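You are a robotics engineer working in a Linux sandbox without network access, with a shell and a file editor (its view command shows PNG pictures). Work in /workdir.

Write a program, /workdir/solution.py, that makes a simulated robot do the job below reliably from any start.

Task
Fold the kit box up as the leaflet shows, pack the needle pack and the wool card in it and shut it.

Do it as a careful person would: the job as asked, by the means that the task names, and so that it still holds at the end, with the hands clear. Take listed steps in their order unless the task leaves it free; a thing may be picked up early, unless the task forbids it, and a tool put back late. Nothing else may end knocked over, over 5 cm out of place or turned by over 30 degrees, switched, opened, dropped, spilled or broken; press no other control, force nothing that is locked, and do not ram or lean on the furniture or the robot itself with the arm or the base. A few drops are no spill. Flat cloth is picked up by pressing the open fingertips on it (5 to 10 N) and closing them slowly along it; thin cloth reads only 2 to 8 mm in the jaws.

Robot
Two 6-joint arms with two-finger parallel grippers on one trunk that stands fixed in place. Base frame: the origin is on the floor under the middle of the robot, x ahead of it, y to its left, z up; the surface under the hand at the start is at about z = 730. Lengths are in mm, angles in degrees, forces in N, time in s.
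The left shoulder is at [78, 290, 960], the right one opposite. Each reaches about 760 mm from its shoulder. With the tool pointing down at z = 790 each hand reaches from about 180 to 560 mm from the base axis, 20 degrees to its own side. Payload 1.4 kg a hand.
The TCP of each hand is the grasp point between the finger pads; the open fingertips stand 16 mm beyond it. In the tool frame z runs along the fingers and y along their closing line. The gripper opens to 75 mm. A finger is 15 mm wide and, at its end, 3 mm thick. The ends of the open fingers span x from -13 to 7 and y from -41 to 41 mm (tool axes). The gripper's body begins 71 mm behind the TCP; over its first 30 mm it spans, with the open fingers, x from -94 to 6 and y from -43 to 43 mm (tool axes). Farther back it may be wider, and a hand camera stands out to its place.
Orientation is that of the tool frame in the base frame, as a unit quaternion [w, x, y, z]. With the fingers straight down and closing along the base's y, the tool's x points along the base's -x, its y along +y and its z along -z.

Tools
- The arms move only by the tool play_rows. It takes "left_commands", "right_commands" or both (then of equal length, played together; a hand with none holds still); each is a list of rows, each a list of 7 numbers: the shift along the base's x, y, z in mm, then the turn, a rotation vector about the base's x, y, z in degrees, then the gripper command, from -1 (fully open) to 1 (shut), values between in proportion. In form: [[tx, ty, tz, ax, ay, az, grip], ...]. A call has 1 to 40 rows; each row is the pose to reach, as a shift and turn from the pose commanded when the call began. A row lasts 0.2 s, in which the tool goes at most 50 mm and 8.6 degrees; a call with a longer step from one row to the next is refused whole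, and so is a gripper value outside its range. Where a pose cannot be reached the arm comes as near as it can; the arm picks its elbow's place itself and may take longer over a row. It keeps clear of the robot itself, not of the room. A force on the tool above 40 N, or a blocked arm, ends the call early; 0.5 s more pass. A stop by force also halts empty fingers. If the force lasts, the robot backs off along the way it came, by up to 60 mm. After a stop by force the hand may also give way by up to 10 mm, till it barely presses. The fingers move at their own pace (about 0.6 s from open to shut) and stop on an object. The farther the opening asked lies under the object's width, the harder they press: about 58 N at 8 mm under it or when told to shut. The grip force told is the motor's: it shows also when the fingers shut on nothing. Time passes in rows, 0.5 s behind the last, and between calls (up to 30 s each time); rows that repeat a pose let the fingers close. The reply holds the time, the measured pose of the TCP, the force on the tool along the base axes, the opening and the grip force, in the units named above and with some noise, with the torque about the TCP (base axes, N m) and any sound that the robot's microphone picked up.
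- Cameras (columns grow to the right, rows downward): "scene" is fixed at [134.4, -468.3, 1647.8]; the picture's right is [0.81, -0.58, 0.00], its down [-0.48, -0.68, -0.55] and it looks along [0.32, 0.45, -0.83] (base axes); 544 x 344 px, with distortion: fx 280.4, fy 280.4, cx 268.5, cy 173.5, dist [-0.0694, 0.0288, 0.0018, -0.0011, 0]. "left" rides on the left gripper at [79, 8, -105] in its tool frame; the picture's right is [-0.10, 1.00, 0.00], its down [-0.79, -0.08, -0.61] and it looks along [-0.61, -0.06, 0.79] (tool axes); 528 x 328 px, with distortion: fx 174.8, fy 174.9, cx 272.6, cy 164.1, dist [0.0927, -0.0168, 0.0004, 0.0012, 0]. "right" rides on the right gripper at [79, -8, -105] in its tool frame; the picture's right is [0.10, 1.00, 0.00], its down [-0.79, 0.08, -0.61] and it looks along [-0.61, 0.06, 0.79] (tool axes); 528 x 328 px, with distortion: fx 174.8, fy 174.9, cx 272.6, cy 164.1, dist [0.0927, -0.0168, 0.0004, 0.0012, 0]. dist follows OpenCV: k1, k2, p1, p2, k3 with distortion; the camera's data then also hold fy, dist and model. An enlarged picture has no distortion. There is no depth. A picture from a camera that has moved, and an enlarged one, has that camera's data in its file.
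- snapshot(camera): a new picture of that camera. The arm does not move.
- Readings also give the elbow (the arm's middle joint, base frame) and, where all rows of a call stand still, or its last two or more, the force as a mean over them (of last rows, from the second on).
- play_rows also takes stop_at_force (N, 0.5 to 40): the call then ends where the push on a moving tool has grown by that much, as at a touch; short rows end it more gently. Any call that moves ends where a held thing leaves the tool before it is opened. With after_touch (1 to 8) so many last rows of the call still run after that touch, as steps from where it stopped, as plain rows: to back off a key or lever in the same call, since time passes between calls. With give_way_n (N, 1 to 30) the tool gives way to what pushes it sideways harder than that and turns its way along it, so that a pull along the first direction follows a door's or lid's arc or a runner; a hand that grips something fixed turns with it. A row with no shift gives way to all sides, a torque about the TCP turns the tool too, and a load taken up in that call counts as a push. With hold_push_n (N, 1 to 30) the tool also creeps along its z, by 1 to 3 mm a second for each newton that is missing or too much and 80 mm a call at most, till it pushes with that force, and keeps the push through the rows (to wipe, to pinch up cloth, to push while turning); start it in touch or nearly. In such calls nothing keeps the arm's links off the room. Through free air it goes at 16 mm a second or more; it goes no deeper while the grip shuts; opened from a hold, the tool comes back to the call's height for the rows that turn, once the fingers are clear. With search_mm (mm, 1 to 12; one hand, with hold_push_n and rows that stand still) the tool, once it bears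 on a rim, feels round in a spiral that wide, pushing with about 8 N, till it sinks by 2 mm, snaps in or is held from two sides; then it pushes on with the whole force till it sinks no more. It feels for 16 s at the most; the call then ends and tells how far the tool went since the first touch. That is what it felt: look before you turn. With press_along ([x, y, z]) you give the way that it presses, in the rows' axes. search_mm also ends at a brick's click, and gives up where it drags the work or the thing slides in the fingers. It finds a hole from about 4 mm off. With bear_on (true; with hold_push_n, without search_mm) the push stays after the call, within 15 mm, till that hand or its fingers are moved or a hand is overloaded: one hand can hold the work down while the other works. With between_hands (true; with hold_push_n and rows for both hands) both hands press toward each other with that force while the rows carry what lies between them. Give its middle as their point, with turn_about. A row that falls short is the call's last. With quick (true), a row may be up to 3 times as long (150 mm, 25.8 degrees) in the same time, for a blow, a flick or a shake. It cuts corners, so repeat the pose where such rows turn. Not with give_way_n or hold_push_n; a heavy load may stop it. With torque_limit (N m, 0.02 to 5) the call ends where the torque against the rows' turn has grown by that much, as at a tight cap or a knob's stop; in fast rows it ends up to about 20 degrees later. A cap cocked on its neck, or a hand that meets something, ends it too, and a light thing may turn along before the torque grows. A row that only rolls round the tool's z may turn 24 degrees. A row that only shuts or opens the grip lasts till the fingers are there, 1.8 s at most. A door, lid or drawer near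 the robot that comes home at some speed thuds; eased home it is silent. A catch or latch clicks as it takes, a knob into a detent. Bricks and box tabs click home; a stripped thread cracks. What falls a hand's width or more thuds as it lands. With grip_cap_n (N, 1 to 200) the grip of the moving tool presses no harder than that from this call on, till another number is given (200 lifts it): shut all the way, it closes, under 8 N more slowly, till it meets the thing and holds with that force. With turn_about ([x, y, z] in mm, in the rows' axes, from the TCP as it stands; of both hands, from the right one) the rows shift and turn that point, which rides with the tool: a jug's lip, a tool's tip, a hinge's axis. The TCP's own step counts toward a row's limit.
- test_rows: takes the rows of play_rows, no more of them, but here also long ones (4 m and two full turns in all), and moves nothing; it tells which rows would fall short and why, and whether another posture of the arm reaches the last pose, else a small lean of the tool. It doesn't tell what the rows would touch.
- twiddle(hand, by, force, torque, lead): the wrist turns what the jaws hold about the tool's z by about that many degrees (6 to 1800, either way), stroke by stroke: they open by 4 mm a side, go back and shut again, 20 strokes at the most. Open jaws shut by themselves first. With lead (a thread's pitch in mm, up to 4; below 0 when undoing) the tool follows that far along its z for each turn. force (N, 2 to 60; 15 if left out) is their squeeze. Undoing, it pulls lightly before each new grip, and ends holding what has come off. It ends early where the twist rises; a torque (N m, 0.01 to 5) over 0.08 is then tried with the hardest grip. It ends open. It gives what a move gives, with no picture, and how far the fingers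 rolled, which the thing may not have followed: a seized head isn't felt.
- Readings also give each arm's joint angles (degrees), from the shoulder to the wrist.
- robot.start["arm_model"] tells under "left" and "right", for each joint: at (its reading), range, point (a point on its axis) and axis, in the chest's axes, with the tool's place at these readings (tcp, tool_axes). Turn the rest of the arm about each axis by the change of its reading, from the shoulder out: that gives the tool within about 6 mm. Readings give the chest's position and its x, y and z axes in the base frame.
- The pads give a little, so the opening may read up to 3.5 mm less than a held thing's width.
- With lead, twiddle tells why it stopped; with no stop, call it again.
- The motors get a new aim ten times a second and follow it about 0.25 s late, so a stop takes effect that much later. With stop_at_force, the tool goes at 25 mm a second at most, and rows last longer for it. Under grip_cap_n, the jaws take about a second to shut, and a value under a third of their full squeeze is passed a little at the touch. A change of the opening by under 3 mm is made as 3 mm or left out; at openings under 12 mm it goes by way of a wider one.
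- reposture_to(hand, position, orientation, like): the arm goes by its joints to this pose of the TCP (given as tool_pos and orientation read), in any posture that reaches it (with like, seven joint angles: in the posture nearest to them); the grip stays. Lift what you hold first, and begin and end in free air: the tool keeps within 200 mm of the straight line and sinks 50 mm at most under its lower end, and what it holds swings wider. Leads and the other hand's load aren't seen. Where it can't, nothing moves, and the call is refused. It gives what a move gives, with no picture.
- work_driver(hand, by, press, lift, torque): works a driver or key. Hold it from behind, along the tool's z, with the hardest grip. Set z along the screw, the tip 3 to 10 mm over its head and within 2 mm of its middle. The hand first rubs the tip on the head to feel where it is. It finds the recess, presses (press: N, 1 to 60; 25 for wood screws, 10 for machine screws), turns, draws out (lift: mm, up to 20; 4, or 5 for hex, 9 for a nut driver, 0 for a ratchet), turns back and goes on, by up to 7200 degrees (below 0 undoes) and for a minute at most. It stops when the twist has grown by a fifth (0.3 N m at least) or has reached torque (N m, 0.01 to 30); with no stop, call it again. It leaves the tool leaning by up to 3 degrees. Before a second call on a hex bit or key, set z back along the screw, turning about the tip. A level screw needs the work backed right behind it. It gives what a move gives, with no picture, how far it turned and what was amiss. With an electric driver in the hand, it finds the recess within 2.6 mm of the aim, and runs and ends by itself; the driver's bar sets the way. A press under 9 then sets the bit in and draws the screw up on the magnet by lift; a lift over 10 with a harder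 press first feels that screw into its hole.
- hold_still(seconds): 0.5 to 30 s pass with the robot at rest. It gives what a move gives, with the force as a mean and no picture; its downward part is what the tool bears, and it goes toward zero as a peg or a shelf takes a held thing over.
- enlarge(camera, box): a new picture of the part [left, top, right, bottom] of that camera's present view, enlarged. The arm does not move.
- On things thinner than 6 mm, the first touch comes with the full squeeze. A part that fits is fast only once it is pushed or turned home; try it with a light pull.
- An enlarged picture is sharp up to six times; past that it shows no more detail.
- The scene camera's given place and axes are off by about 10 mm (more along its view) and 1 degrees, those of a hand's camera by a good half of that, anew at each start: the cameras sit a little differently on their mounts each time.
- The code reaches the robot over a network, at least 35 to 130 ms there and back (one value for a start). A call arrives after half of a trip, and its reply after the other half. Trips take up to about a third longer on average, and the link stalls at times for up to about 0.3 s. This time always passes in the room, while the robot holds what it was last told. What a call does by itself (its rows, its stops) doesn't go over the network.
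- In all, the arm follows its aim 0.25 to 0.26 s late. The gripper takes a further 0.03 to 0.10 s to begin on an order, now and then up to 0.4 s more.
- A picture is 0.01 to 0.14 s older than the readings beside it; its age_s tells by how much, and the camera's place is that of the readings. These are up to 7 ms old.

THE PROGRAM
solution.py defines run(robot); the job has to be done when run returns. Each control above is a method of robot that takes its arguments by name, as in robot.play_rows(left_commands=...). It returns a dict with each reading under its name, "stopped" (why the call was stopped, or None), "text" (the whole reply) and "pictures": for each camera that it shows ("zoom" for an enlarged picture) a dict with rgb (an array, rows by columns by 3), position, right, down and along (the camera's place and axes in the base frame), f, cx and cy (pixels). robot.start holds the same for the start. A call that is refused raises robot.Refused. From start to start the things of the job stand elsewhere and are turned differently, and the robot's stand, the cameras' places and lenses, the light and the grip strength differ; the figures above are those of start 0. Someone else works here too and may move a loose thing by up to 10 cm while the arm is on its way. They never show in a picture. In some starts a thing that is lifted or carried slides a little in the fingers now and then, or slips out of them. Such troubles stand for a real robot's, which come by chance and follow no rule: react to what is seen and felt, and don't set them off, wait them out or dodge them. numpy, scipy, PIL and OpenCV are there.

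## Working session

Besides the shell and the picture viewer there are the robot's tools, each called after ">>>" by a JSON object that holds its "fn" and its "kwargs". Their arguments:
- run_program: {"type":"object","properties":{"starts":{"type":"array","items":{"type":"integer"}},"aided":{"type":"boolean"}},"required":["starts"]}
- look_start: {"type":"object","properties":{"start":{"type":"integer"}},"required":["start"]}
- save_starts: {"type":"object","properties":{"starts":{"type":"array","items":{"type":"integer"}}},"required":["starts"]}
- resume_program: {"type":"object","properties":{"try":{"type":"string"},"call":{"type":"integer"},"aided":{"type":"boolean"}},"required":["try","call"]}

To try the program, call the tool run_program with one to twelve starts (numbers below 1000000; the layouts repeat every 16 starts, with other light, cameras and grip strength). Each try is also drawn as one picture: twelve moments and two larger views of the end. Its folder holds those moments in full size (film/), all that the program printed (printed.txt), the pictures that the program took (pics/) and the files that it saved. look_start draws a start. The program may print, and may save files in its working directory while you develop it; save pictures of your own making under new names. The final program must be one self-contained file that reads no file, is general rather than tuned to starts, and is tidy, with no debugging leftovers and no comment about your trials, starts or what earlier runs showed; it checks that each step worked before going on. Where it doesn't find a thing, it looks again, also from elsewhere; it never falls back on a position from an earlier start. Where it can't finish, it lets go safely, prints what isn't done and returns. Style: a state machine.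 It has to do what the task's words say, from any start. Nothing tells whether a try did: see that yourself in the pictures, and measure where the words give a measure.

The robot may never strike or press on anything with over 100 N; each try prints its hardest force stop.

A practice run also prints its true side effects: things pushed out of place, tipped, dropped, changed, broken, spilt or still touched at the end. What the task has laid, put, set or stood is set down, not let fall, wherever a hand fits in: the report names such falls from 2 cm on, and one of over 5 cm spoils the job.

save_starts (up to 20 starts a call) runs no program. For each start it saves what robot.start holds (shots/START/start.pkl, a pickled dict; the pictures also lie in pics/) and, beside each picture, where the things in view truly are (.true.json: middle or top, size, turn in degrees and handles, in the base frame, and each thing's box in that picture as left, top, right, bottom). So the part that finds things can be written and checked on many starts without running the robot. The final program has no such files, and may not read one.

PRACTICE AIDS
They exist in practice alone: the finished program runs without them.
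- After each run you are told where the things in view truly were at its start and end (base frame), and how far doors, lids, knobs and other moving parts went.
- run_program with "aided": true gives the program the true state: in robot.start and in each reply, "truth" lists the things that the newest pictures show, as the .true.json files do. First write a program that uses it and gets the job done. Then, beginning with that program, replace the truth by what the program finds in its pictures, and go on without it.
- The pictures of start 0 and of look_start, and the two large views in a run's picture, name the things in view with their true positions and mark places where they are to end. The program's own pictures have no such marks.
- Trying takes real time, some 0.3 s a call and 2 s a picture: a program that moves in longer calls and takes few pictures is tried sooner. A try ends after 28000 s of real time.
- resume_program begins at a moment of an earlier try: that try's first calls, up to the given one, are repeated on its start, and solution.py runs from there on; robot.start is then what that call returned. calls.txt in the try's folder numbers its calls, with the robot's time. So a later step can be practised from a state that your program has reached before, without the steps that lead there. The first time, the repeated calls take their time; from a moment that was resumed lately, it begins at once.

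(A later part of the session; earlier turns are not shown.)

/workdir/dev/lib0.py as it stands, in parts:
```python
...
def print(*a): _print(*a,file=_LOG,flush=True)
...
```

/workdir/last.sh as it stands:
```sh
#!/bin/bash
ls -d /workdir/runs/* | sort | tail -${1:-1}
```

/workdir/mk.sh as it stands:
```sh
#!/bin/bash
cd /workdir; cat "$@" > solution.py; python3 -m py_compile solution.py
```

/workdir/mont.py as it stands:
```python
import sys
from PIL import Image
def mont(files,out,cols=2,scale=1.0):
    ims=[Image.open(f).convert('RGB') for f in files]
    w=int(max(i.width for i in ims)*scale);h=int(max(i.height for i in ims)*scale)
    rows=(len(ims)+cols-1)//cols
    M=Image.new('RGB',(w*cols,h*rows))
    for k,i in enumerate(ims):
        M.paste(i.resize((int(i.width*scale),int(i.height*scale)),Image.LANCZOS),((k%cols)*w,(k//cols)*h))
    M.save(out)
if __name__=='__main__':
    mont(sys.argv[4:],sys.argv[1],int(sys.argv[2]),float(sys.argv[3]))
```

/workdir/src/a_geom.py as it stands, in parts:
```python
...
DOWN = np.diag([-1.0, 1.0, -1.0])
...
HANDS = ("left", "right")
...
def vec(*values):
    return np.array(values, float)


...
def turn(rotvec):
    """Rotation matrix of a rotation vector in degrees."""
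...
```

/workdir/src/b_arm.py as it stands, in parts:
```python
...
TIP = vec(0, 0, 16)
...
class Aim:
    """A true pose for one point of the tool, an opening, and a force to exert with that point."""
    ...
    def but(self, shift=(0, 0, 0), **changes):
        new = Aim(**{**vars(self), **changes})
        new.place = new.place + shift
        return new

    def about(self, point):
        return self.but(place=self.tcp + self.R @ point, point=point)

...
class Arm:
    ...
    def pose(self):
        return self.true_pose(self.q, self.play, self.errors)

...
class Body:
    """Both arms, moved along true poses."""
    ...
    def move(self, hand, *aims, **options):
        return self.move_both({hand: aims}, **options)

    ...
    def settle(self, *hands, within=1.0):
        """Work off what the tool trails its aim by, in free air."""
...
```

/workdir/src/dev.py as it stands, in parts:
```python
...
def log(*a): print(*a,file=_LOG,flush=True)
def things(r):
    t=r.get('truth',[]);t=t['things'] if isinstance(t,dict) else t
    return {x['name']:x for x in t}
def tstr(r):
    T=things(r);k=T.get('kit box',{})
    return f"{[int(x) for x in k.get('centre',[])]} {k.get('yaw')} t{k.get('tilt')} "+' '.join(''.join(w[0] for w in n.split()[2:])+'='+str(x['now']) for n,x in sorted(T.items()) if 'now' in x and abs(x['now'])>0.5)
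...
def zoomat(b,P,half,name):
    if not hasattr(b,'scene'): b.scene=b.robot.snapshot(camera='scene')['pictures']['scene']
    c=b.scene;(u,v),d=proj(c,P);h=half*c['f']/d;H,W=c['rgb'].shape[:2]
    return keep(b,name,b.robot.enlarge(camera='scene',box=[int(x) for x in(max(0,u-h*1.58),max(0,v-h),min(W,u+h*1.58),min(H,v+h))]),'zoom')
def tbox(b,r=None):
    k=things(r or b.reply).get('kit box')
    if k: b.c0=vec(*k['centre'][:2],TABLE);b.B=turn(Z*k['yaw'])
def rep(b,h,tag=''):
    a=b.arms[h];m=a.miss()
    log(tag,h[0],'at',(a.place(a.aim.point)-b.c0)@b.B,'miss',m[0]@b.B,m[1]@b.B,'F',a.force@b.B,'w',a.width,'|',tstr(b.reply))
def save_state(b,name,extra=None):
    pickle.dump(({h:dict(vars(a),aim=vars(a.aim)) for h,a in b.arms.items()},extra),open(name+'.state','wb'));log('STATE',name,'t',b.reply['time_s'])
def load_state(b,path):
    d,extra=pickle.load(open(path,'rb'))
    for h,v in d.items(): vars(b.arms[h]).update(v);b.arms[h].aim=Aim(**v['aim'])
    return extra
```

>>> {"fn": "run_program", "kwargs": {"starts": [15], "aided": true}}

```text
start 15: the program ran to its end; ended at 101 s after 69 calls; force stops 0; side effects: none; picture: runs/011_start15/film.png
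truly, at the start (base frame, mm): kit box middle [443.0, 50.0, 731.0], turned -23.0 degrees; needle pack middle [490.0, -221.0, 740.0], turned -45.0 degrees; kit box inside top [443.0, 52.0, 733.0], turned -23.0 degrees; wool card middle [515.0, 435.0, 739.0], turned -1.0 degrees; kit box left back ear middle [379.0, 187.0, 731.0], turned to 0.0 degrees (shut 90.0, open 0.0); kit box left lid wing middle [427.0, 276.0, 731.0], turned to 0.0 degrees (shut 90.0, open 0.0); kit box back wall middle [482.0, 144.0, 731.0], turned to -0.0 degrees (shut 90.0, open 0.0); kit box left side middle [339.0, 93.0, 731.0], turned to -0.0 degrees (shut 90.0, open 0.0); kit box lid middle [520.0, 234.0, 731.0], turned to 0.0 degrees (shut 90.0, open 0.0); kit box left front ear middle [300.0, -1.0, 731.0], turned to -0.0 degrees (shut 90.0, open 0.0); kit box inner wall middle [381.0, -97.0, 731.0], turned to -0.0 degrees (shut 90.0, open 0.0); kit box wall top middle [392.0, -71.0, 731.0], turned to -0.0 degrees (shut 90.0, open 0.0); kit box front wall middle [403.0, -44.0, 731.0], turned to -0.0 degrees (shut 90.0, open 0.0); kit box lid flap middle [556.0, 319.0, 731.0], turned to 0.0 degrees (shut 90.0, open 0.0); kit box right back ear middle [585.0, 100.0, 731.0], turned to 0.0 degrees (shut 90.0, open 0.0); kit box right lid wing middle [615.0, 197.0, 731.0], turned to 0.0 degrees (shut 90.0, open 0.0)
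truly, at the end (base frame, mm): kit box middle [399.0, 61.0, 731.0], turned -26.0 degrees; needle pack middle [490.0, -221.0, 740.0], turned -45.0 degrees; kit box inside top [399.0, 62.0, 733.0], turned -26.0 degrees; wool card middle [515.0, 435.0, 739.0], turned -1.0 degrees; kit box left side middle [298.0, 110.0, 736.0], turned to 9.8 degrees (shut 90.0, open 0.0); kit box left back ear middle [342.0, 201.0, 736.0], turned to 0.2 degrees (shut 90.0, open 0.0); kit box left front ear middle [254.0, 17.0, 736.0], turned to 0.1 degrees (shut 90.0, open 0.0); kit box back wall middle [443.0, 153.0, 732.0], turned to 0.0 degrees (shut 90.0, open 0.0); kit box front wall middle [354.0, -31.0, 732.0], turned to 0.2 degrees (shut 90.0, open 0.0); kit box wall top middle [342.0, -57.0, 732.0], turned to -0.0 degrees (shut 90.0, open 0.0); kit box inner wall middle [329.0, -83.0, 732.0], turned to -0.0 degrees (shut 90.0, open 0.0); kit box left lid wing middle [395.0, 287.0, 732.0], turned to 0.1 degrees (shut 90.0, open 0.0); kit box right side middle [500.0, 12.0, 732.0], turned to 0.0 degrees (shut 90.0, open 0.0); kit box lid middle [485.0, 240.0, 732.0], turned to -0.0 degrees (shut 90.0, open 0.0); kit box right back ear middle [544.0, 104.0, 732.0], turned to 0.5 degrees (shut 90.0, open 0.0); kit box right front ear middle [455.0, -80.0, 732.0], turned to 0.3 degrees (shut 90.0, open 0.0)
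truly, parts that move: kit box left back ear turns from 90 (shut) to 0 (open) degrees: 0 at the start, 0 to 0.3 on the way, 0.2 at the end; kit box left lid wing turns from 90 (shut) to 0 (open) degrees: 0 at the start, 0 to 0.1 on the way, 0.1 at the end; kit box back wall turns from 90 (shut) to 0 (open) degrees: -0 at the start, -0 to 0.2 on the way, 0 at the end; kit box left side turns from 90 (shut) to 0 (open) degrees: -0 at the start, -0 to 28.3 on the way, 9.8 at the end; kit box lid turns from 90 (shut) to 0 (open) degrees: 0 at the start, -0.2 to 0 on the way, -0 at the end; kit box left front ear turns from 90 (shut) to 0 (open) degrees: -0 at the start, -0 to 0.1 on the way, 0.1 at the end; kit box inner wall turns from 90 (shut) to 0 (open) degrees: -0 at the start, -0 to -0 on the way, -0 at the end; kit box wall top turns from 90 (shut) to 0 (open) degrees: -0 at the start, -0 to -0 on the way, -0 at the end
```

```bash
cd /workdir && D=$(./last.sh) && cat $D/log.txt | cut -c1-170; python3 mont.py v/a.png 2 1 $D/{z1,z2,z3,z4}.png
```

```text
above l at [-72.5  10.   29.3] miss [ 2.5 -0.   0.7] [-0.2 -0.1 -0.1] F [0.7 0.6 0.2] w 74.9 | [443, 50, 731] -23.0 t0 
low l at [-73.3   9.1   8. ] miss [3.3 0.9 1. ] [-0.2 -0.   0. ] F [ 0.5 -0.3  1. ] w 74.9 | [443, 50, 731] -23.0 t0 
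settled l at [-68.5   9.9  10.8] miss [-1.5  0.1 -1.8] [ 0.1 -0.1  0.2] F [ 0.6 -0.4 -0.6] w 74.9 | [443, 50, 731] -23.0 t0 
touch l at [-67.3   8.7   1.3] miss [-2.7  1.3 -4.3] [0.3 0.4 0.4] F [ 0.  -1.1  8. ] w 74.9 | [443, 50, 731] -23.0 t0 
press l at [-97.4   6.2  -2.9] miss [-0.   3.8 -1.3] [ 0.7 -0.2  0.4] F [ 2.8 -1.2 17.3] w 74.6 | [443, 50, 731] -23.0 t0 
pinch l at [-99.4   7.4  -3.3] miss [ 2.   2.6 -0.9] [ 0.3 -0.6  0.3] F [ 0.1 -1.1 17.6] w 63.0 | [441, 51, 731] -23.0 t0 ls=0.8
3 l at [-79.4   6.8  -2.2] miss [ 3.4  3.2 -1.1] [-0.1 -0.7  0.5] F [-0.8 -1.2 14.5] w 62.7 | [441, 51, 731] -23.0 t0 ls=7.7
8 l at [-78.8   6.9  -2. ] miss [ 2.8  3.1 -1.3] [-0.  -0.9  0.5] F [-2.5 -0.5 15.4] w 62.4 | [441, 51, 731] -23.0 t0 ls=14.3
12 l at [-78.2   6.9  -1.9] miss [ 2.2  3.1 -1.4] [ 0.1 -0.6  0.5] F [-1.8 -1.3 15.2] w 62.0 | [441, 51, 731] -23.0 t0 ls=18.2
16 l at [-70.8   5.9  -5.1] miss [-5.2  4.1  1.8] [0.6 0.5 0.7] F [ 1.4  0.9 10. ] w 32.0 | [434, 52, 731] -23.0 t0 ls=2.3
ease l at [-73.6   8.7  -3.5] miss [-2.4  1.3  0.2] [0.4 0.  0.6] F [ 1.  -0.6 -0.6] w 0.0 | [430, 53, 731] -24.0 t0 ls=2.3
open l at [-75.8   9.4   9. ] miss [-0.2  0.6 -0.3] [ 0.2 -0.3  0.5] F [ 0.4 -0.8 -0.5] w 74.9 | [430, 53, 731] -24.0 t0 ls=2.3
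up l at [-77.5   9.9  39.1] miss [ 1.5  0.1 -0.4] [ 0.2 -0.1  0.6] F [ 2.  -0.3 -1.5] w 74.9 | [430, 53, 731] -24.0 t0 ls=2.3
above l at [-70.6  10.8  30.4] miss [ 0.6 -0.8 -0.4] [-0.1 -0.1 -0.1] F [ 2.2 -0.9 -0.2] w 74.9 | [430, 53, 731] -24.0 t0 ls=2.3
low l at [-69.8  10.3   7.6] miss [-0.2 -0.3  1.4] [ 0.   0.1 -0. ] F [ 0.3 -0.1  0.3] w 74.9 | [430, 53, 731] -24.0 t0 ls=2.3
settled l at [-70.7  11.7   7.7] miss [ 0.7 -1.7  1.3] [-0.1  0.1 -0.2] F [-0.4 -0.2  0.6] w 74.9 | [430, 53, 731] -24.0 t0 ls=2.3
touch l at [-71.9  12.3   0.1] miss [ 1.9 -2.3 -3.1] [-0.3 -0.4 -0.2] F [-2.6 -0.8  3.8] w 74.9 | [430, 53, 731] -24.0 t0 ls=2.3
press l at [-101.1   10.5   -3.3] miss [ 3.7 -0.5 -0.9] [ 0.3 -0.7 -0.3] F [-1.4 -0.7 18.7] w 74.9 | [430, 53, 731] -24.0 t0 ls=2.3
pinch l at [-100.5   10.9   -3.5] miss [ 3.  -0.9 -0.7] [ 0.2 -0.5 -0.4] F [-0.8 -1.  18.6] w 69.3 | [428, 54, 731] -24.0 t0 ls=2.3
8 l at [-70.1   9.1  -3.2] miss [-2.7  0.9  0. ] [ 0.1 -0.1  0.4] F [ 2.   0.8 12.5] w 49.8 | [425, 54, 731] -24.0 t0 ls=2.3
16 l at [-65.8   8.6  -5.7] miss [-7.1  1.4  2.5] [0.1 1.1 0.8] F [-0.8  0.8 12.8] w 31.4 | [421, 55, 731] -24.0 t0 ls=2.3
24 l at [-63.8   7.9 -10.1] miss [-9.   2.1  7. ] [0.8 1.8 1. ] F [ 0.4  0.9 11.3] w 15.5 | [417, 56, 731] -25.0 t0 ls=2.3
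32 l at [-62.8   7.2 -16.8] miss [-10.1   2.8  13.7] [1.6 2.3 1. ] F [0.1 0.4 7.4] w 0.0 | [413, 57, 731] -25.0 t0 ls=2.3
ease l at [-70.9  10.8  -5.5] miss [-1.9 -0.8  2.4] [ 0.5 -0.2  0.6] F [-0.7 -1.   0.4] w 0.0 | [413, 57, 731] -25.0 t0 ls=2.3
open l at [-72.   10.9   8.4] miss [-0.9 -0.9  0.5] [ 0.4 -0.5  0.6] F [ 1.  -0.1 -0.1] w 74.9 | [415, 56, 731] -25.0 t0 ls=2.4
up l at [-71.3  11.   36.8] miss [-1.5 -1.   2.1] [ 0.5 -0.1  0.4] F [-1.7  0.3  0.2] w 74.9 | [415, 56, 731] -25.0 t0 ls=2.4
above l at [-70.4  10.8  31.3] miss [ 0.4 -0.8 -1.3] [ 0.1 -0.2  0. ] F [ 2.1 -0.  -1.3] w 74.9 | [415, 56, 731] -25.0 t0 ls=2.4
low l at [-72.4  11.8   9.8] miss [ 2.4 -1.8 -0.8] [0. 0. 0.] F [-0.1  0.   0.3] w 74.9 | [415, 56, 731] -25.0 t0 ls=2.4
settled l at [-70.7  10.3   8.6] miss [ 0.7 -0.3  0.4] [-0.1 -0.1  0.2] F [ 0.4  0.5 -1.3] w 74.9 | [415, 56, 731] -25.0 t0 ls=2.4
touch l at [-70.    9.6   0.7] miss [ 0.   0.4 -3.7] [-0.2  0.1  0.2] F [-0.2 -0.9  5.2] w 74.9 | [415, 56, 731] -25.0 t0 ls=2.4
press l at [-99.5   7.5  -2.8] miss [ 2.   2.5 -1.4] [ 0.5 -0.3  0.3] F [ 2.2 -0.4 17.2] w 74.6 | [415, 56, 731] -25.0 t0 ls=2.4
pinch l at [-100.8    8.7   -3. ] miss [ 3.3  1.3 -1.2] [-0.1 -0.4  0.3] F [-0.4 -1.  17.7] w 62.4 | [412, 58, 731] -25.0 t0 ls=2.4
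10 l at [-77.7   7.3  -2.4] miss [ 1.4  2.7 -0.9] [ 0.2 -0.6  0.6] F [ 1.3 -0.1 12.2] w 49.2 | [411, 58, 731] -25.0 t0 ls=2.8
20 l at [-73.3   6.9  -5.7] miss [-3.   3.1  2.4] [0.7 0.4 1. ] F [ 1.7  0.4 10.6] w 30.4 | [407, 58, 731] -25.0 t0 ls=2.8
30 l at [-70.3   5.9 -11.8] miss [-6.   4.1  8.5] [0.9 1.4 1.1] F [-0.6  1.5 10.8] w 10.9 | [403, 59, 731] -26.0 t0 ls=2.8
ease l at [-78.    8.8  -8.1] miss [1.7 1.2 4.8] [ 0.4 -0.6  0.9] F [-1.5  0.3 -0.5] w 0.0 | [402, 60, 731] -26.0 t0 ls=2.8
open l at [-76.6   9.   10.3] miss [ 0.3  1.  -1.5] [ 0.5 -0.3  0.5] F [ 2.2  0.3 -0.7] w 74.6 | [404, 59, 731] -26.0 t0 ls=2.8
up l at [-76.4   8.6  40.1] miss [ 0.1  1.4 -1.4] [0.5 0.1 0.7] F [-0.9  0.8 -2.5] w 74.6 | [404, 59, 731] -26.0 t0 ls=2.8
above l at [-70.    8.4  31.4] miss [ 0.   1.6 -1.4] [-0.2  0.   0.5] F [ 1.3 -0.1 -0.9] w 74.6 | [404, 59, 731] -26.0 t0 ls=2.8
low l at [-72.    8.2  11.2] miss [ 2.   1.8 -2.2] [0.1 0.1 0.5] F [0.5 0.1 0.3] w 74.6 | [404, 59, 731] -26.0 t0 ls=2.8
settled l at [-71.9   9.7   8.3] miss [1.9 0.3 0.7] [ 0.3 -0.3 -0.2] F [-0.  -0.1  0.2] w 74.6 | [404, 59, 731] -26.0 t0 ls=2.8
touch l at [-71.6   9.9   0.1] miss [ 1.6  0.1 -3.1] [ 0.2 -0.2 -0.1] F [-1.3  0.1  5.8] w 74.6 | [404, 59, 731] -26.0 t0 ls=2.8
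press l at [-100.9    7.1   -3.2] miss [ 3.5  2.9 -1. ] [ 0.6 -0.6 -0.2] F [-1.  -0.9 18.6] w 74.6 | [404, 59, 731] -26.0 t0 ls=2.8
pinch l at [-99.8   7.3  -3.1] miss [ 2.3  2.7 -1.1] [ 0.5 -0.4 -0.1] F [-0.3 -0.6 18.8] w 65.7 | [401, 61, 731] -26.0 t0 ls=2.8
10 l at [-78.1   8.5  -2.3] miss [ 3.5  1.5 -0.9] [ 0.3 -0.7 -0. ] F [-0.8 -0.6 14.3] w 59.4 | [402, 60, 731] -26.0 t0 ls=16.2
20 l at [-77.1   8.8  -2.4] miss [ 2.4  1.2 -0.8] [ 0.1 -0.5 -0.1] F [-0.3 -0.5 14.5] w 58.4 | [402, 60, 731] -26.0 t0 ls=28.3
30 l at [-69.8   7.4  -8.2] miss [-4.8  2.6  5. ] [1.1 0.7 0.4] F [0.3 0.  9.6] w 32.3 | [399, 61, 731] -26.0 t0 ls=9.8
ease l at [-72.6   9.3  -6.3] miss [-2.   0.7  3.1] [0.6 0.1 0.2] F [-1.6  0.5 -0.4] w 10.2 | [398, 61, 731] -26.0 t0 ls=9.8
open l at [-70.2   8.8   7.9] miss [-4.4  1.2  0.9] [0.9 0.7 0.2] F [ 0.8 -0.6 -0.1] w 74.9 | [399, 61, 731] -26.0 t0 ls=9.8
up l at [-73.2   8.9  34.7] miss [-1.5  1.1  4.1] [0.8 0.1 0.3] F [-0.4  0.7 -1.4] w 74.9 | [399, 61, 731] -26.0 t0 ls=9.8
[399, 61, 731] -26.0 t0 ls=9.8
```

```bash
cd /workdir && cat > dev/e5.py <<'EOF'
def run(robot):
    b=Body(robot);tbox(b,robot.start)
    C=pickle.load(open('/workdir/cal2.pkl','rb'))
    for h in HANDS: b.arms[h].errors=C['runs/009_start15/',h];b.arms[h].aim=Aim(*b.arms[h].pose(),75,np.zeros(3))
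    W=lambda u,v,z:b.c0+b.B@[u,v,z]
    h='left';a=b.arms[h]
    b.move('right',Aim([280,-330,950],DOWN))
    R0=turn(-90*Z)@DOWN
    def A(u,z,roll,w,f=0,y=37.5): return Aim(W(u,10,z),b.B@turn(Y*roll)@R0,w,(0,y,16),(0,0,-f))
    def go(tag,*aims,**k): b.move(h,*aims,**k);rep(b,h,tag)
    def pas(rolls,cap,name,w=57):
        roll=-2.5
        b.move(h,A(-73,45,roll,75));b.move(h,A(-73,9,roll,75));b.settle(h)
        go('touch',A(-73,-3,roll,75),stride=6)
        go('seat',a.aim.about(TIP).but(width=w,force=(0,0,-2)),grip_cap_n=20)
        p=a.aim.about(vec(0,w/2,16)).but(force=(0,0,-14))
        go('press',a.aim.about(vec(0,10,16)).but(force=(0,0,-14)));go('pinch',a.aim.but(width=0),grip_cap_n=cap)
        for r in rolls: go(r,p.but(R=b.B@turn(Y*r)@R0,width=0))
        zoomat(b,W(-100,0,30),130,name)
        go('open',a.aim.but(Z*12,width=75,force=(0,0,0)));go('up',a.aim.but(Z*40))
        tbox(b)
    pas((20,),10,'z1')
    pas((32,),10,'z2')
    pas((32,),10,'z3',52)
    pas((32,),10,'z4',30)
    log(tstr(robot.hold_still(seconds=10)))
EOF
./mk.sh src/a_geom.py src/b_arm.py src/dev.py dev/e5.py
```

```text
(no output)
```

>>> {"fn": "run_program", "kwargs": {"starts": [15], "aided": true}}

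```text
start 15: the program crashed; ended at 41 s after 26 calls; force stops 0; side effects: none; picture: runs/012_start15/film.png
truly, at the start (base frame, mm): kit box middle [443.0, 50.0, 731.0], turned -23.0 degrees; needle pack middle [490.0, -221.0, 740.0], turned -45.0 degrees; kit box inside top [443.0, 52.0, 733.0], turned -23.0 degrees; wool card middle [515.0, 435.0, 739.0], turned -1.0 degrees; kit box left back ear middle [379.0, 187.0, 731.0], turned to 0.0 degrees (shut 90.0, open 0.0); kit box left lid wing middle [427.0, 276.0, 731.0], turned to 0.0 degrees (shut 90.0, open 0.0); kit box back wall middle [482.0, 144.0, 731.0], turned to -0.0 degrees (shut 90.0, open 0.0); kit box left side middle [339.0, 93.0, 731.0], turned to -0.0 degrees (shut 90.0, open 0.0); kit box lid middle [520.0, 234.0, 731.0], turned to 0.0 degrees (shut 90.0, open 0.0); kit box left front ear middle [300.0, -1.0, 731.0], turned to -0.0 degrees (shut 90.0, open 0.0); kit box inner wall middle [381.0, -97.0, 731.0], turned to -0.0 degrees (shut 90.0, open 0.0); kit box wall top middle [392.0, -71.0, 731.0], turned to -0.0 degrees (shut 90.0, open 0.0); kit box front wall middle [403.0, -44.0, 731.0], turned to -0.0 degrees (shut 90.0, open 0.0); kit box lid flap middle [556.0, 319.0, 731.0], turned to 0.0 degrees (shut 90.0, open 0.0); kit box right back ear middle [585.0, 100.0, 731.0], turned to 0.0 degrees (shut 90.0, open 0.0); kit box right lid wing middle [615.0, 197.0, 731.0], turned to 0.0 degrees (shut 90.0, open 0.0)
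truly, at the end (base frame, mm): kit box middle [444.0, 49.0, 731.0], turned -23.0 degrees; needle pack middle [490.0, -221.0, 740.0], turned -45.0 degrees; kit box inside top [444.0, 51.0, 733.0], turned -23.0 degrees; wool card middle [515.0, 435.0, 739.0], turned -1.0 degrees; kit box left side middle [341.0, 92.0, 738.0], turned to 14.5 degrees (shut 90.0, open 0.0); kit box left back ear middle [380.0, 186.0, 738.0], turned to 0.1 degrees (shut 90.0, open 0.0); kit box left front ear middle [302.0, -3.0, 738.0], turned to -0.0 degrees (shut 90.0, open 0.0); kit box back wall middle [483.0, 144.0, 732.0], turned to 0.1 degrees (shut 90.0, open 0.0); kit box front wall middle [405.0, -45.0, 732.0], turned to 0.3 degrees (shut 90.0, open 0.0); kit box wall top middle [393.0, -72.0, 732.0], turned to -0.0 degrees (shut 90.0, open 0.0); kit box left lid wing middle [428.0, 275.0, 732.0], turned to 0.1 degrees (shut 90.0, open 0.0); kit box inner wall middle [383.0, -98.0, 732.0], turned to -0.0 degrees (shut 90.0, open 0.0); kit box lid middle [520.0, 233.0, 732.0], turned to -0.1 degrees (shut 90.0, open 0.0); kit box right side middle [547.0, 6.0, 731.0], turned to -0.0 degrees (shut 90.0, open 0.0); kit box right back ear middle [586.0, 100.0, 732.0], turned to 0.1 degrees (shut 90.0, open 0.0); kit box right front ear middle [508.0, -88.0, 732.0], turned to 0.0 degrees (shut 90.0, open 0.0)
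truly, parts that move: kit box left back ear turns from 90 (shut) to 0 (open) degrees: 0 at the start, 0 to 0.1 on the way, 0.1 at the end; kit box left lid wing turns from 90 (shut) to 0 (open) degrees: 0 at the start, 0 to 0.1 on the way, 0.1 at the end; kit box back wall turns from 90 (shut) to 0 (open) degrees: -0 at the start, -0 to 0.2 on the way, 0.1 at the end; kit box left side turns from 90 (shut) to 0 (open) degrees: -0 at the start, -0 to 37 on the way, 14.5 at the end; kit box lid turns from 90 (shut) to 0 (open) degrees: 0 at the start, -0.2 to 0 on the way, -0.1 at the end; kit box left front ear turns from 90 (shut) to 0 (open) degrees: -0 at the start, -0 to -0 on the way, -0 at the end; kit box inner wall turns from 90 (shut) to 0 (open) degrees: -0 at the start, -0 to -0 on the way, -0 at the end; kit box wall top turns from 90 (shut) to 0 (open) degrees: -0 at the start, -0 to -0 on the way, -0 at the end
Traceback (most recent call last):
  File "solution.py", line 369, in run
    pas((32,),10,'z2')
    ~~~^^^^^^^^^^^^^^^
  File "solution.py", line 366, in pas
    go('open',a.aim.but(Z*12,width=75,force=(0,0,0)));go('up',a.aim.but(Z*40))
                                                      ~~^^^^^^^^^^^^^^^^^^^^^^
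  File "solution.py", line 356, in go
    def go(tag,*aims,**k): b.move(h,*aims,**k);rep(b,h,tag)
                           ~~~~~~^^^^^^^^^^^^^
  File "solution.py", line 251, in move
    return self.move_both({hand: aims}, **options)
           ~~~~~~~~~~~~~~^^^^^^^^^^^^^^^^^^^^^^^^^
  File "solution.py", line 258, in move_both
    raise Trouble(f"the {hand} hand cannot reach a pose that it needs")
<run_path>.Trouble: the left hand cannot reach a pose that it needs
```

```bash
cd /workdir && D=$(./last.sh) && cat $D/log.txt | cut -c1-170; python3 mont.py v/a.png 2 1 $D/{z1,z2,z3,z4}.png
```

```text
touch l at [-71.2   8.9   0.9] miss [-1.8  1.1 -3.9] [0.3 0.2 0.4] F [-0.8  0.1  5.7] w 74.9 | [443, 50, 731] -23.0 t0 
seat l at [-109.8    8.4   -1.5] miss [-0.7  1.6 -3.2] [0.4 0.2 0.4] F [ 0.8 -0.1  3.4] w 57.1 | [442, 50, 731] -23.0 t0 
press l at [-101.8    6.5   -3.6] miss [ 1.3  3.5 -0.6] [ 0.8 -0.3  0.4] F [-2.3 -0.2 19.8] w 57.1 | [442, 50, 731] -23.0 t0 
pinch l at [-102.3    6.9   -3.6] miss [ 1.8  3.1 -0.6] [ 0.5 -0.2  0.4] F [-1.2 -0.3 20. ] w 55.1 | [442, 50, 731] -23.0 t0 
20 l at [-79.6   6.5  -4.4] miss [-2.4  3.5  1. ] [0.9 0.1 0.4] F [ 0.1 -0.6 15.6] w 40.6 | [442, 50, 731] -23.0 t0 ls=6.0
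open l at [-88.4   9.    9.1] miss [ 6.4  1.  -0.5] [ 0.6 -2.  -0. ] F [ 1.5 -0.9 -0.9] w 74.9 | [440, 50, 731] -23.0 t0 ls=6.0
up l at [-79.7   6.5  46.5] miss [-2.3  3.5  2.1] [1.1 0.1 0.1] F [ 0.  -0.1 -1.2] w 74.9 | [440, 50, 731] -23.0 t0 ls=6.0
touch l at [-70.9   9.    0.9] miss [-2.1  1.  -3.9] [ 0.1  0.2 -0.1] F [ 0.2 -0.7  5.2] w 74.9 | [440, 50, 731] -23.0 t0 ls=6.0
seat l at [-109.7    9.2   -1.7] miss [-0.8  0.8 -3. ] [ 0.1 -0.1 -0.1] F [-2.6 -1.3  8.6] w 57.4 | [439, 51, 731] -23.0 t0 ls=6.5
press l at [-101.5    7.8   -3.5] miss [ 1.   2.2 -0.7] [ 0.6 -0.5 -0.2] F [-2.6 -0.  20.1] w 57.4 | [439, 51, 731] -23.0 t0 ls=6.5
pinch l at [-101.7    8.    -3.4] miss [ 1.2  2.  -0.8] [ 0.5 -0.6 -0.2] F [-2.3 -1.  20.4] w 55.1 | [440, 51, 731] -23.0 t0 ls=7.0
32 l at [-82.5   7.4  -3.7] miss [0.5 2.6 0.3] [ 0.4 -0.4 -0.1] F [-0.6 -1.  16.2] w 47.2 | [442, 50, 731] -23.0 t0 ls=37.0
open l at [-92.3   9.4   9.3] miss [10.3  0.6 -0.7] [ 0.1 -2.7 -0.5] F [-1.   0.2  0.1] w 74.9 | [444, 49, 731] -23.0 t0 ls=14.5Traceback (most recent call last):
  File "/workdir/mont.py", line 12, in <module>
    mont(sys.argv[4:],sys.argv[1],int(sys.argv[2]),float(sys.argv[3]))
    ~~~~^^^^^^^^^^^^^^^^^^^^^^^^^^^^^^^^^^^^^^^^^^^^^^^^^^^^^^^^^^^^^^
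  File "/workdir/mont.py", line 4, in mont
    ims=[Image.open(f).convert('RGB') for f in files]
         ~~~~~~~~~~^^^
    fp = builtins.open(filename, "rb")
FileNotFoundError: [Errno 2] No such file or directory: '/workdir/runs/012_start15/z3.png'
```

```bash
cd /workdir && cat > dev/e5.py <<'EOF'
def run(robot):
    b=Body(robot);tbox(b,robot.start)
    C=pickle.load(open('/workdir/cal2.pkl','rb'))
    for h in HANDS: b.arms[h].errors=C['runs/009_start15/',h];b.arms[h].aim=Aim(*b.arms[h].pose(),75,np.zeros(3))
    W=lambda u,v,z:b.c0+b.B@[u,v,z]
    h='left';a=b.arms[h]
    b.move('right',Aim([280,-330,950],DOWN))
    R0=turn(-90*Z)@DOWN
    def A(u,z,roll,w,f=0,y=37.5): return Aim(W(u,10,z),b.B@turn(Y*roll)@R0,w,(0,y,16),(0,0,-f))
    def go(tag,*aims,**k): b.move(h,*aims,**k);rep(b,h,tag)
    ang=lambda:things(b.reply)['kit box left side']['now']
    def pas(rolls,cap,name,w=57):
        roll=-2.5
        b.move(h,A(-73,45,roll,75));b.move(h,A(-73,9,roll,75));b.settle(h)
        b.move(h,A(-73,-3,roll,75),stride=6)
        go('seat',a.aim.about(TIP).but(width=w,force=(0,0,-2)),grip_cap_n=20)
        p=a.aim.about(vec(0,w/2,16)).but(force=(0,0,-14))
        b.move(h,a.aim.about(vec(0,10,16)).but(force=(0,0,-14)));go('pinch',a.aim.but(width=0),grip_cap_n=cap)
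        for r in rolls: go(r,p.but(R=b.B@turn(Y*r)@R0,width=0))
        zoomat(b,W(-100,0,30),130,name)
        b.move(h,a.aim.but(Z*12,width=75,force=(0,0,0)));go('up',A(-73,45,0,75))
        tbox(b)
    pas((20,),10,'z1')
    pas((30,),10,'z2')
    pas((30,),10,'z3',54)
    t0=np.radians(ang());s=51*np.sin(t0)-5
    def at(t):
        t=np.radians(t);g=min(75,s/np.tan(t)+3/np.sin(t));return Aim(W(-86.5-51*np.cos(t)-1.5*np.sin(t)+g/2,10,1.5+51*np.sin(t)-s),b.B@R0,g)
    b.move(h,at(ang()).but(width=70));b.settle(h);save_state(b,'s1')
    go('near',at(ang()),grip_cap_n=25)
    for t in(30,40,55,70,90): go(t,at(t))
    go('shut',a.aim.but(width=0))
    zoomat(b,W(-100,0,30),130,'z4');tbox(b)
    go('open',a.aim.but(width=75));tbox(b)
    def wall(t,r,w): return Aim(W(-86.5-r*np.cos(np.radians(t)),10,1.5+r*np.sin(np.radians(t))),b.B@turn(Y*(t-90))@R0,w)
    for top in(105,120):
        t=ang();b.move(h,wall(t,22,40));go('grip',a.aim.but(width=0))
        go(top,*[wall(x,22,0) for x in np.linspace(t,top,10)[1:]]);zoomat(b,W(-100,0,30),130,f'y{top}')
        tbox(b);go('back',wall(top-20,22,0));go('open',wall(top-30,22,70));tbox(b)
    log(tstr(robot.hold_still(seconds=10)));log(tstr(robot.hold_still(seconds=30)))
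EOF
./mk.sh src/a_geom.py src/b_arm.py src/dev.py dev/e5.py
```

```text
(no output)
```

>>> {"fn": "run_program", "kwargs": {"starts": [15], "aided": true}}

```text
start 15: the program crashed; ended at 76 s after 55 calls; force stops 0; side effects: none; picture: runs/013_start15/film.png
truly, at the start (base frame, mm): kit box middle [443.0, 50.0, 731.0], turned -23.0 degrees; needle pack middle [490.0, -221.0, 740.0], turned -45.0 degrees; kit box inside top [443.0, 52.0, 733.0], turned -23.0 degrees; wool card middle [515.0, 435.0, 739.0], turned -1.0 degrees; kit box left back ear middle [379.0, 187.0, 731.0], turned to 0.0 degrees (shut 90.0, open 0.0); kit box left lid wing middle [427.0, 276.0, 731.0], turned to 0.0 degrees (shut 90.0, open 0.0); kit box back wall middle [482.0, 144.0, 731.0], turned to -0.0 degrees (shut 90.0, open 0.0); kit box left side middle [339.0, 93.0, 731.0], turned to -0.0 degrees (shut 90.0, open 0.0); kit box lid middle [520.0, 234.0, 731.0], turned to 0.0 degrees (shut 90.0, open 0.0); kit box left front ear middle [300.0, -1.0, 731.0], turned to -0.0 degrees (shut 90.0, open 0.0); kit box inner wall middle [381.0, -97.0, 731.0], turned to -0.0 degrees (shut 90.0, open 0.0); kit box wall top middle [392.0, -71.0, 731.0], turned to -0.0 degrees (shut 90.0, open 0.0); kit box front wall middle [403.0, -44.0, 731.0], turned to -0.0 degrees (shut 90.0, open 0.0); kit box lid flap middle [556.0, 319.0, 731.0], turned to 0.0 degrees (shut 90.0, open 0.0); kit box right back ear middle [585.0, 100.0, 731.0], turned to 0.0 degrees (shut 90.0, open 0.0); kit box right lid wing middle [615.0, 197.0, 731.0], turned to 0.0 degrees (shut 90.0, open 0.0)
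truly, at the end (base frame, mm): kit box middle [444.0, 50.0, 731.0], turned -23.0 degrees; needle pack middle [490.0, -221.0, 740.0], turned -45.0 degrees; kit box inside top [445.0, 52.0, 733.0], turned -23.0 degrees; wool card middle [515.0, 435.0, 739.0], turned -1.0 degrees; kit box left side middle [341.0, 93.0, 738.0], turned to 15.8 degrees (shut 90.0, open 0.0); kit box left back ear middle [381.0, 187.0, 738.0], turned to 0.1 degrees (shut 90.0, open 0.0); kit box left front ear middle [302.0, -2.0, 738.0], turned to -0.0 degrees (shut 90.0, open 0.0); kit box back wall middle [483.0, 145.0, 732.0], turned to 0.0 degrees (shut 90.0, open 0.0); kit box front wall middle [405.0, -44.0, 732.0], turned to 0.3 degrees (shut 90.0, open 0.0); kit box wall top middle [394.0, -71.0, 732.0], turned to -0.0 degrees (shut 90.0, open 0.0); kit box inner wall middle [383.0, -97.0, 732.0], turned to -0.1 degrees (shut 90.0, open 0.0); kit box left lid wing middle [428.0, 276.0, 732.0], turned to 0.2 degrees (shut 90.0, open 0.0); kit box right side middle [548.0, 7.0, 732.0], turned to 0.1 degrees (shut 90.0, open 0.0); kit box lid middle [521.0, 234.0, 732.0], turned to -0.0 degrees (shut 90.0, open 0.0); kit box right back ear middle [587.0, 101.0, 732.0], turned to 0.1 degrees (shut 90.0, open 0.0); kit box right front ear middle [508.0, -87.0, 732.0], turned to 0.2 degrees (shut 90.0, open 0.0)
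truly, parts that move: kit box left back ear turns from 90 (shut) to 0 (open) degrees: 0 at the start, 0 to 0.1 on the way, 0.1 at the end; kit box left lid wing turns from 90 (shut) to 0 (open) degrees: 0 at the start, 0 to 0.2 on the way, 0.2 at the end; kit box back wall turns from 90 (shut) to 0 (open) degrees: -0 at the start, -0 to 0.1 on the way, 0 at the end; kit box left side turns from 90 (shut) to 0 (open) degrees: -0 at the start, -0 to 42.3 on the way, 15.8 at the end; kit box lid turns from 90 (shut) to 0 (open) degrees: 0 at the start, -0.1 to 0 on the way, -0 at the end; kit box left front ear turns from 90 (shut) to 0 (open) degrees: -0 at the start, -0 to -0 on the way, -0 at the end; kit box inner wall turns from 90 (shut) to 0 (open) degrees: -0 at the start, -0.1 to -0 on the way, -0.1 at the end; kit box wall top turns from 90 (shut) to 0 (open) degrees: -0 at the start, -0 to -0 on the way, -0 at the end
Traceback (most recent call last):
  File "solution.py", line 383, in run
    t=ang();b.move(h,wall(t,22,40));go('grip',a.aim.but(width=0))
            ~~~~~~^^^^^^^^^^^^^^^^^
  File "solution.py", line 251, in move
    return self.move_both({hand: aims}, **options)
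           ~~~~~~~~~~~~~~^^^^^^^^^^^^^^^^^^^^^^^^^
  File "solution.py", line 258, in move_both
    raise Trouble(f"the {hand} hand cannot reach a pose that it needs")
<run_path>.Trouble: the left hand cannot reach a pose that it needs
```

```bash
cd /workdir && D=$(./last.sh) && cat $D/log.txt | cut -c1-170; python3 mont.py v/a.png 2 1 $D/{z3,z4,y105,y120}.png
```

```text
seat l at [-109.1    7.4   -1.5] miss [-1.3  2.6 -3.1] [0.8 0.  0.3] F [ 0.1 -1.3  5.5] w 56.8 | [443, 50, 731] -23.0 t0 
pinch l at [-101.     5.5   -3.3] miss [ 0.6  4.5 -0.9] [ 1.3 -0.2  0.4] F [-0.8 -0.6 20.8] w 56.1 | [443, 50, 731] -23.0 t0 
20 l at [-81.6   6.3  -2.3] miss [-0.4  3.7 -1.1] [ 0.7 -0.2  0.1] F [-1.4 -0.6 16.7] w 54.1 | [443, 50, 731] -23.0 t0 ls=25.3
up l at [-70.8  10.3  45. ] miss [-2.2 -0.3 -0. ] [ 0.3  0.2 -0.3] F [ 0.3  0.7 -0.5] w 74.9 | [443, 50, 731] -23.0 t0 ls=6.8
seat l at [-109.6    9.5   -1.4] miss [-0.8  0.5 -3.2] [-0.1  0.2 -0.1] F [-1.9 -0.4  5.6] w 57.4 | [442, 51, 731] -23.0 t0 ls=7.2
pinch l at [-102.     8.1   -3.5] miss [ 1.5  1.9 -0.7] [ 0.4 -0.4 -0.2] F [-1.6 -0.5 20.1] w 55.1 | [442, 51, 731] -23.0 t0 ls=7.5
30 l at [-80.8   7.7  -5.2] miss [-1.2  2.3  1.8] [0.6 0.2 0.1] F [-0.6 -1.  16. ] w 40.6 | [444, 50, 731] -23.0 t0 ls=8.5
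up l at [-72.7  11.7  43.8] miss [-0.3 -1.7  1.2] [ 0.4 -0.  -0. ] F [ 1.4 -0.2 -0.5] w 74.9 | [444, 50, 731] -23.0 t0 ls=8.5
seat l at [-110.6    9.9   -1.7] miss [ 0.1  0.1 -2.9] [ 0.1 -0.1 -0.3] F [-1.6  0.1  5.7] w 54.5 | [443, 51, 731] -23.0 t0 ls=9.4
pinch l at [-102.6    8.6   -3.4] miss [ 2.1  1.4 -0.8] [ 0.6 -0.4 -0.4] F [-0.9 -0.9 20.4] w 52.1 | [444, 50, 731] -23.0 t0 ls=9.6
30 l at [-85.3   8.8  -2.6] miss [ 1.8  1.2 -0.8] [-0.1 -0.2 -0. ] F [-2.1 -0.5 15.7] w 47.2 | [444, 50, 731] -23.0 t0 ls=42.3
up l at [-71.8  10.4  46.2] miss [-1.2 -0.4 -1.2] [ 0.1  0.  -0.3] F [ 2.1 -0.1 -0.4] w 74.9 | [445, 50, 731] -23.0 t0 ls=16.0
STATE s1 t 66.0
near l at [-121.    12.7    5.3] miss [ 6.3 -2.7  1.2] [-0.4 -1.  -0.4] F [-0.4 -0.1  0.5] w 41.9 | [445, 50, 731] -23.0 t0 ls=16.0
30 l at [-124.3   11.1   16.7] miss [ 3.7 -1.1  1.3] [-0.3 -0.6 -0.3] F [ 1.6 -0.2 -0.9] w 22.1 | [444, 50, 731] -23.0 t0 ls=15.8
40 l at [-119.2   10.    25.4] miss [ 0.4 -0.  -0.1] [-0.4  0.1 -0.3] F [ 2.  -0.7 -0.4] w 14.9 | [444, 50, 731] -23.0 t0 ls=15.8
55 l at [-111.1   11.9   35.7] miss [-0.9 -1.9 -1.4] [-0.2  0.2 -0. ] F [ 1.1 -0.8 -1. ] w 9.9 | [444, 50, 731] -23.0 t0 ls=15.8
70 l at [-101.2   11.1   42.6] miss [-0.9 -1.1 -2.2] [-0.1  0.2  0.2] F [-1.  -0.5  0.3] w 12.9 | [444, 50, 731] -23.0 t0 ls=15.8
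90 l at [-87.1  10.6  44.2] miss [ 0.6 -0.6 -0.8] [-0.2  0.2  0.2] F [-1.9  0.6  0. ] w 3.6 | [444, 50, 731] -23.0 t0 ls=15.8
shut l at [-87.1  10.7  43.4] miss [ 0.6 -0.7  0. ] [-0.2  0.2  0.1] F [-1.7  0.3  0.3] w 0.0 | [444, 50, 731] -23.0 t0 ls=15.8
open l at [-86.2  11.3  43.8] miss [ 0.6 -0.9 -0.3] [-0.3 -0.   0.1] F [-1.6  0.5  0.4] w 74.6 | [444, 50, 731] -23.0 t0 ls=15.8Traceback (most recent call last):
  File "/workdir/mont.py", line 12, in <module>
    mont(sys.argv[4:],sys.argv[1],int(sys.argv[2]),float(sys.argv[3]))
    ~~~~^^^^^^^^^^^^^^^^^^^^^^^^^^^^^^^^^^^^^^^^^^^^^^^^^^^^^^^^^^^^^^
  File "/workdir/mont.py", line 4, in mont
    ims=[Image.open(f).convert('RGB') for f in files]
         ~~~~~~~~~~^^^
    fp = builtins.open(filename, "rb")
FileNotFoundError: [Errno 2] No such file or directory: '/workdir/runs/013_start15/y105.png'
```

```bash
cd /workdir && grep -n "" runs/013_start15/calls.txt | sed -n '1,3p;42,50p' | cut -c1-150; cat >> src/dev.py <<'EOF'
def resume(b,path):
    extra=load_state(b,'/workdir/runs/'+path+'.state');tbox(b,b.robot.start);return extra
EOF
cat > rs.sh <<'EOF'
#!/bin/bash
# list saved states with the call numbers to resume from
D=${1:-$(/workdir/last.sh)}
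python3 - $D <<'PY'
import sys,re
D=sys.argv[1];C=[l for l in open(D+'/calls.txt')]
for l in open(D+'/log.txt'):
    if l.startswith('STATE'):
        t=l.split()[-1];print(l.strip(),[c.strip()[:40] for c in C if re.search(r'\b'+re.escape(t)+r'\b',c[:60])])
PY
EOF
chmod +x rs.sh; ./rs.sh
```

```text
1:1 2.4 s play_rows
2:2 7.0 s play_rows
3:3 8.0 s play_rows
42:42 62.7 s play_rows
43:43 63.5 s play_rows
44:44 64.3 s play_rows
45:45 65.1 s play_rows
46:46 66.0 s play_rows
47:47 68.0 s play_rows
48:48 69.1 s play_rows
49:49 70.1 s play_rows
50:50 71.3 s play_rows
STATE s1 t 66.0 ['46 66.0 s play_rows']
```

```bash
cd /workdir && cat > dev/e6.py <<'EOF'
def run(robot):
    b=Body(robot);resume(b,'013_start15/s1')
    W=lambda u,v,z:b.c0+b.B@[u,v,z]
    h='left';a=b.arms[h]
    R0=turn(-90*Z)@DOWN
    def go(tag,*aims,**k): b.move(h,*aims,**k);rep(b,h,tag)
    ang=lambda:things(b.reply)['kit box left side']['now']
    t0=np.radians(ang());s=51*np.sin(t0)-4
    def at(t,w=0):
        t=np.radians(t);g=min(75,s/np.tan(t)+3/np.sin(t));return Aim(W(-86.5-51*np.cos(t)-1.5*np.sin(t)+g/2,10,1.5+51*np.sin(t)-s),b.B@R0,w)
    go('near',at(ang(),70).but(-3*Z));b.settle(h);rep(b,h,'')
    go('pinch',a.aim.but(width=0),grip_cap_n=25)
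    for t in(22,30,40,55,70,90): go(t,at(t))
    zoomat(b,W(-100,0,30),130,'z4');tbox(b)
    def wall(t,r,w): return Aim(W(-86.5-r*np.cos(np.radians(t)),10,1.5+r*np.sin(np.radians(t))),b.B@turn(Y*(t-90))@R0,w)
    if ang()<60: return
    go('open',a.aim.but(-15*Z,width=12));go('deep',wall(90,18,12));go('grip',wall(90,18,0));save_state(b,'s2')
    for top in(90,105,120):
        tbox(b);go('grip',wall(90,18,0))
        go(top,*[wall(x,18,0) for x in np.linspace(90,top,10)[1:]]);zoomat(b,W(-100,0,30),130,f'y{top}')
        tbox(b);go('back',wall(90,18,0));go('open',wall(90,18,75).but(b.B@[-15,0,-8]));tbox(b)
        log(tstr(robot.hold_still(seconds=10)))
    log(tstr(robot.hold_still(seconds=30)))
EOF
./mk.sh src/a_geom.py src/b_arm.py src/dev.py dev/e6.py
```

```text
(no output)
```

>>> {"fn": "resume_program", "kwargs": {"try": "013_start15", "call": 46, "aided": true}}

```text
start 15: the program ran to its end; ended at 83 s after 14 calls; force stops 0; side effects: kit box left side is still touched; picture: runs/014_start15/film.png
truly, at the start (base frame, mm): kit box middle [443.0, 50.0, 731.0], turned -23.0 degrees; needle pack middle [490.0, -221.0, 740.0], turned -45.0 degrees; kit box inside top [443.0, 52.0, 733.0], turned -23.0 degrees; wool card middle [515.0, 435.0, 739.0], turned -1.0 degrees; kit box left back ear middle [379.0, 187.0, 731.0], turned to 0.0 degrees (shut 90.0, open 0.0); kit box left lid wing middle [427.0, 276.0, 731.0], turned to 0.0 degrees (shut 90.0, open 0.0); kit box back wall middle [482.0, 144.0, 731.0], turned to -0.0 degrees (shut 90.0, open 0.0); kit box left side middle [339.0, 93.0, 731.0], turned to -0.0 degrees (shut 90.0, open 0.0); kit box lid middle [520.0, 234.0, 731.0], turned to 0.0 degrees (shut 90.0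, open 0.0); kit box left front ear middle [300.0, -1.0, 731.0], turned to -0.0 degrees (shut 90.0, open 0.0); kit box inner wall middle [381.0, -97.0, 731.0], turned to -0.0 degrees (shut 90.0, open 0.0); kit box wall top middle [392.0, -71.0, 731.0], turned to -0.0 degrees (shut 90.0, open 0.0); kit box front wall middle [403.0, -44.0, 731.0], turned to -0.0 degrees (shut 90.0, open 0.0); kit box lid flap middle [556.0, 319.0, 731.0], turned to 0.0 degrees (shut 90.0, open 0.0); kit box right back ear middle [585.0, 100.0, 731.0], turned to 0.0 degrees (shut 90.0, open 0.0); kit box right lid wing middle [615.0, 197.0, 731.0], turned to 0.0 degrees (shut 90.0, open 0.0)
truly, at the end (base frame, mm): kit box middle [471.0, 40.0, 737.0], turned -22.0 degrees; needle pack middle [490.0, -221.0, 740.0], turned -45.0 degrees; kit box inside top [472.0, 41.0, 739.0], turned -22.0 degrees; wool card middle [515.0, 435.0, 739.0], turned -1.0 degrees; kit box left side middle [380.0, 77.0, 765.0], turned to 60.1 degrees (shut 90.0, open 0.0); kit box left back ear middle [419.0, 171.0, 765.0], turned to 0.1 degrees (shut 90.0, open 0.0); kit box left front ear middle [341.0, -18.0, 765.0], turned to -0.0 degrees (shut 90.0, open 0.0); kit box back wall middle [510.0, 134.0, 737.0], turned to 0.4 degrees (shut 90.0, open 0.0); kit box front wall middle [432.0, -55.0, 737.0], turned to 0.2 degrees (shut 90.0, open 0.0); kit box wall top middle [421.0, -82.0, 737.0], turned to -0.0 degrees (shut 90.0, open 0.0); kit box left lid wing middle [454.0, 266.0, 744.0], turned to 0.2 degrees (shut 90.0, open 0.0); kit box inner wall middle [410.0, -108.0, 738.0], turned to -0.1 degrees (shut 90.0, open 0.0); kit box lid middle [547.0, 224.0, 738.0], turned to -0.0 degrees (shut 90.0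, open 0.0); kit box right side middle [574.0, -3.0, 732.0], turned to 1.9 degrees (shut 90.0, open 0.0); kit box right back ear middle [613.0, 91.0, 732.0], turned to 0.1 degrees (shut 90.0, open 0.0); kit box right front ear middle [535.0, -98.0, 732.0], turned to 0.2 degrees (shut 90.0, open 0.0)
truly, parts that move: kit box left back ear turns from 90 (shut) to 0 (open) degrees: 0 at the start, 0 to 0.1 on the way, 0.1 at the end; kit box left lid wing turns from 90 (shut) to 0 (open) degrees: 0 at the start, 0 to 0.2 on the way, 0.2 at the end; kit box back wall turns from 90 (shut) to 0 (open) degrees: -0 at the start, -0 to 0.4 on the way, 0.4 at the end; kit box left side turns from 90 (shut) to 0 (open) degrees: -0 at the start, -0 to 60.1 on the way, 60.1 at the end; kit box lid turns from 90 (shut) to 0 (open) degrees: 0 at the start, -0.1 to 0 on the way, -0 at the end; kit box left front ear turns from 90 (shut) to 0 (open) degrees: -0 at the start, -0 to -0 on the way, -0 at the end; kit box inner wall turns from 90 (shut) to 0 (open) degrees: -0 at the start, -0.1 to -0 on the way, -0.1 at the end; kit box wall top turns from 90 (shut) to 0 (open) degrees: -0 at the start, -0 to -0 on the way, -0 at the end
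```

```bash
cd /workdir && D=$(./last.sh) && cat $D/log.txt | cut -c1-170; python3 mont.py v/a.png 2 1 $D/z4.png $D/y*.png
```

```text
near l at [-113.1   10.4    3.5] miss [ 0.1 -0.4 -1. ] [-0.2 -0.1 -0.2] F [-0.3  0.4  0.4] w 69.0 | [445, 50, 731] -23.0 t0 ls=16.0
 l at [-113.1   10.4    3.4] miss [ 0.2 -0.4 -0.9] [ 0.  -0.2 -0.2] F [-1.3  1.  -0.5] w 69.0 | [445, 50, 731] -23.0 t0 ls=16.0
pinch l at [-114.9   12.1   10.8] miss [ 2.  -2.1 -8.3] [-1.2 -0.7 -0.7] F [-1.6 -0.4  5.5] w 22.4 | [451, 48, 731] -22.0 t0 ls=25.1
22 l at [-115.3   10.7   18.8] miss [-2.6 -0.7 -8.2] [-0.7  1.  -0.4] F [ 1.3 -1.3  3.1] w 14.9 | [451, 48, 731] -22.0 t0 ls=33.8
30 l at [-115.5   10.4   21.7] miss [-4.2 -0.4 -4.8] [-0.7  1.1 -0.4] F [ 0.8 -0.2  2.4] w 12.9 | [451, 48, 731] -22.0 t0 ls=37.8
40 l at [-112.    10.5   28.5] miss [-6.2 -0.5 -4.2] [-0.6  1.8 -0.2] F [-1.7  1.4  0.7] w 9.6 | [451, 48, 732] -22.0 t0 ls=46.2 rs=0.6
55 l at [-106.7   11.4   37.4] miss [-4.9 -1.4 -4.1] [-0.7  1.2  0.1] F [ 0.5 -1.1 -0.7] w 7.6 | [451, 48, 734] -22.0 t1 ls=53.5 rs=1.2
70 l at [-96.2  11.6  44.5] miss [-5.7 -1.6 -5.1] [-0.7  1.4 -0.3] F [-1.1  0.3  0.3] w 6.6 | [459, 46, 737] -22.0 t3 ls=56.6 rs=1.8
90 l at [-79.8  10.8  47.1] miss [-6.7 -0.8 -4.6] [-0.6  1.4 -0.2] F [ 0.1 -0.2  1. ] w 5.9 | [471, 40, 737] -22.0 t3 ls=59.9 rs=1.9Traceback (most recent call last):
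  File "/workdir/mont.py", line 12, in <module>
    mont(sys.argv[4:],sys.argv[1],int(sys.argv[2]),float(sys.argv[3]))
    ~~~~^^^^^^^^^^^^^^^^^^^^^^^^^^^^^^^^^^^^^^^^^^^^^^^^^^^^^^^^^^^^^^
  File "/workdir/mont.py", line 4, in mont
    ims=[Image.open(f).convert('RGB') for f in files]
         ~~~~~~~~~~^^^
    fp = builtins.open(filename, "rb")
FileNotFoundError: [Errno 2] No such file or directory: '/workdir/runs/014_start15/y*.png'
```

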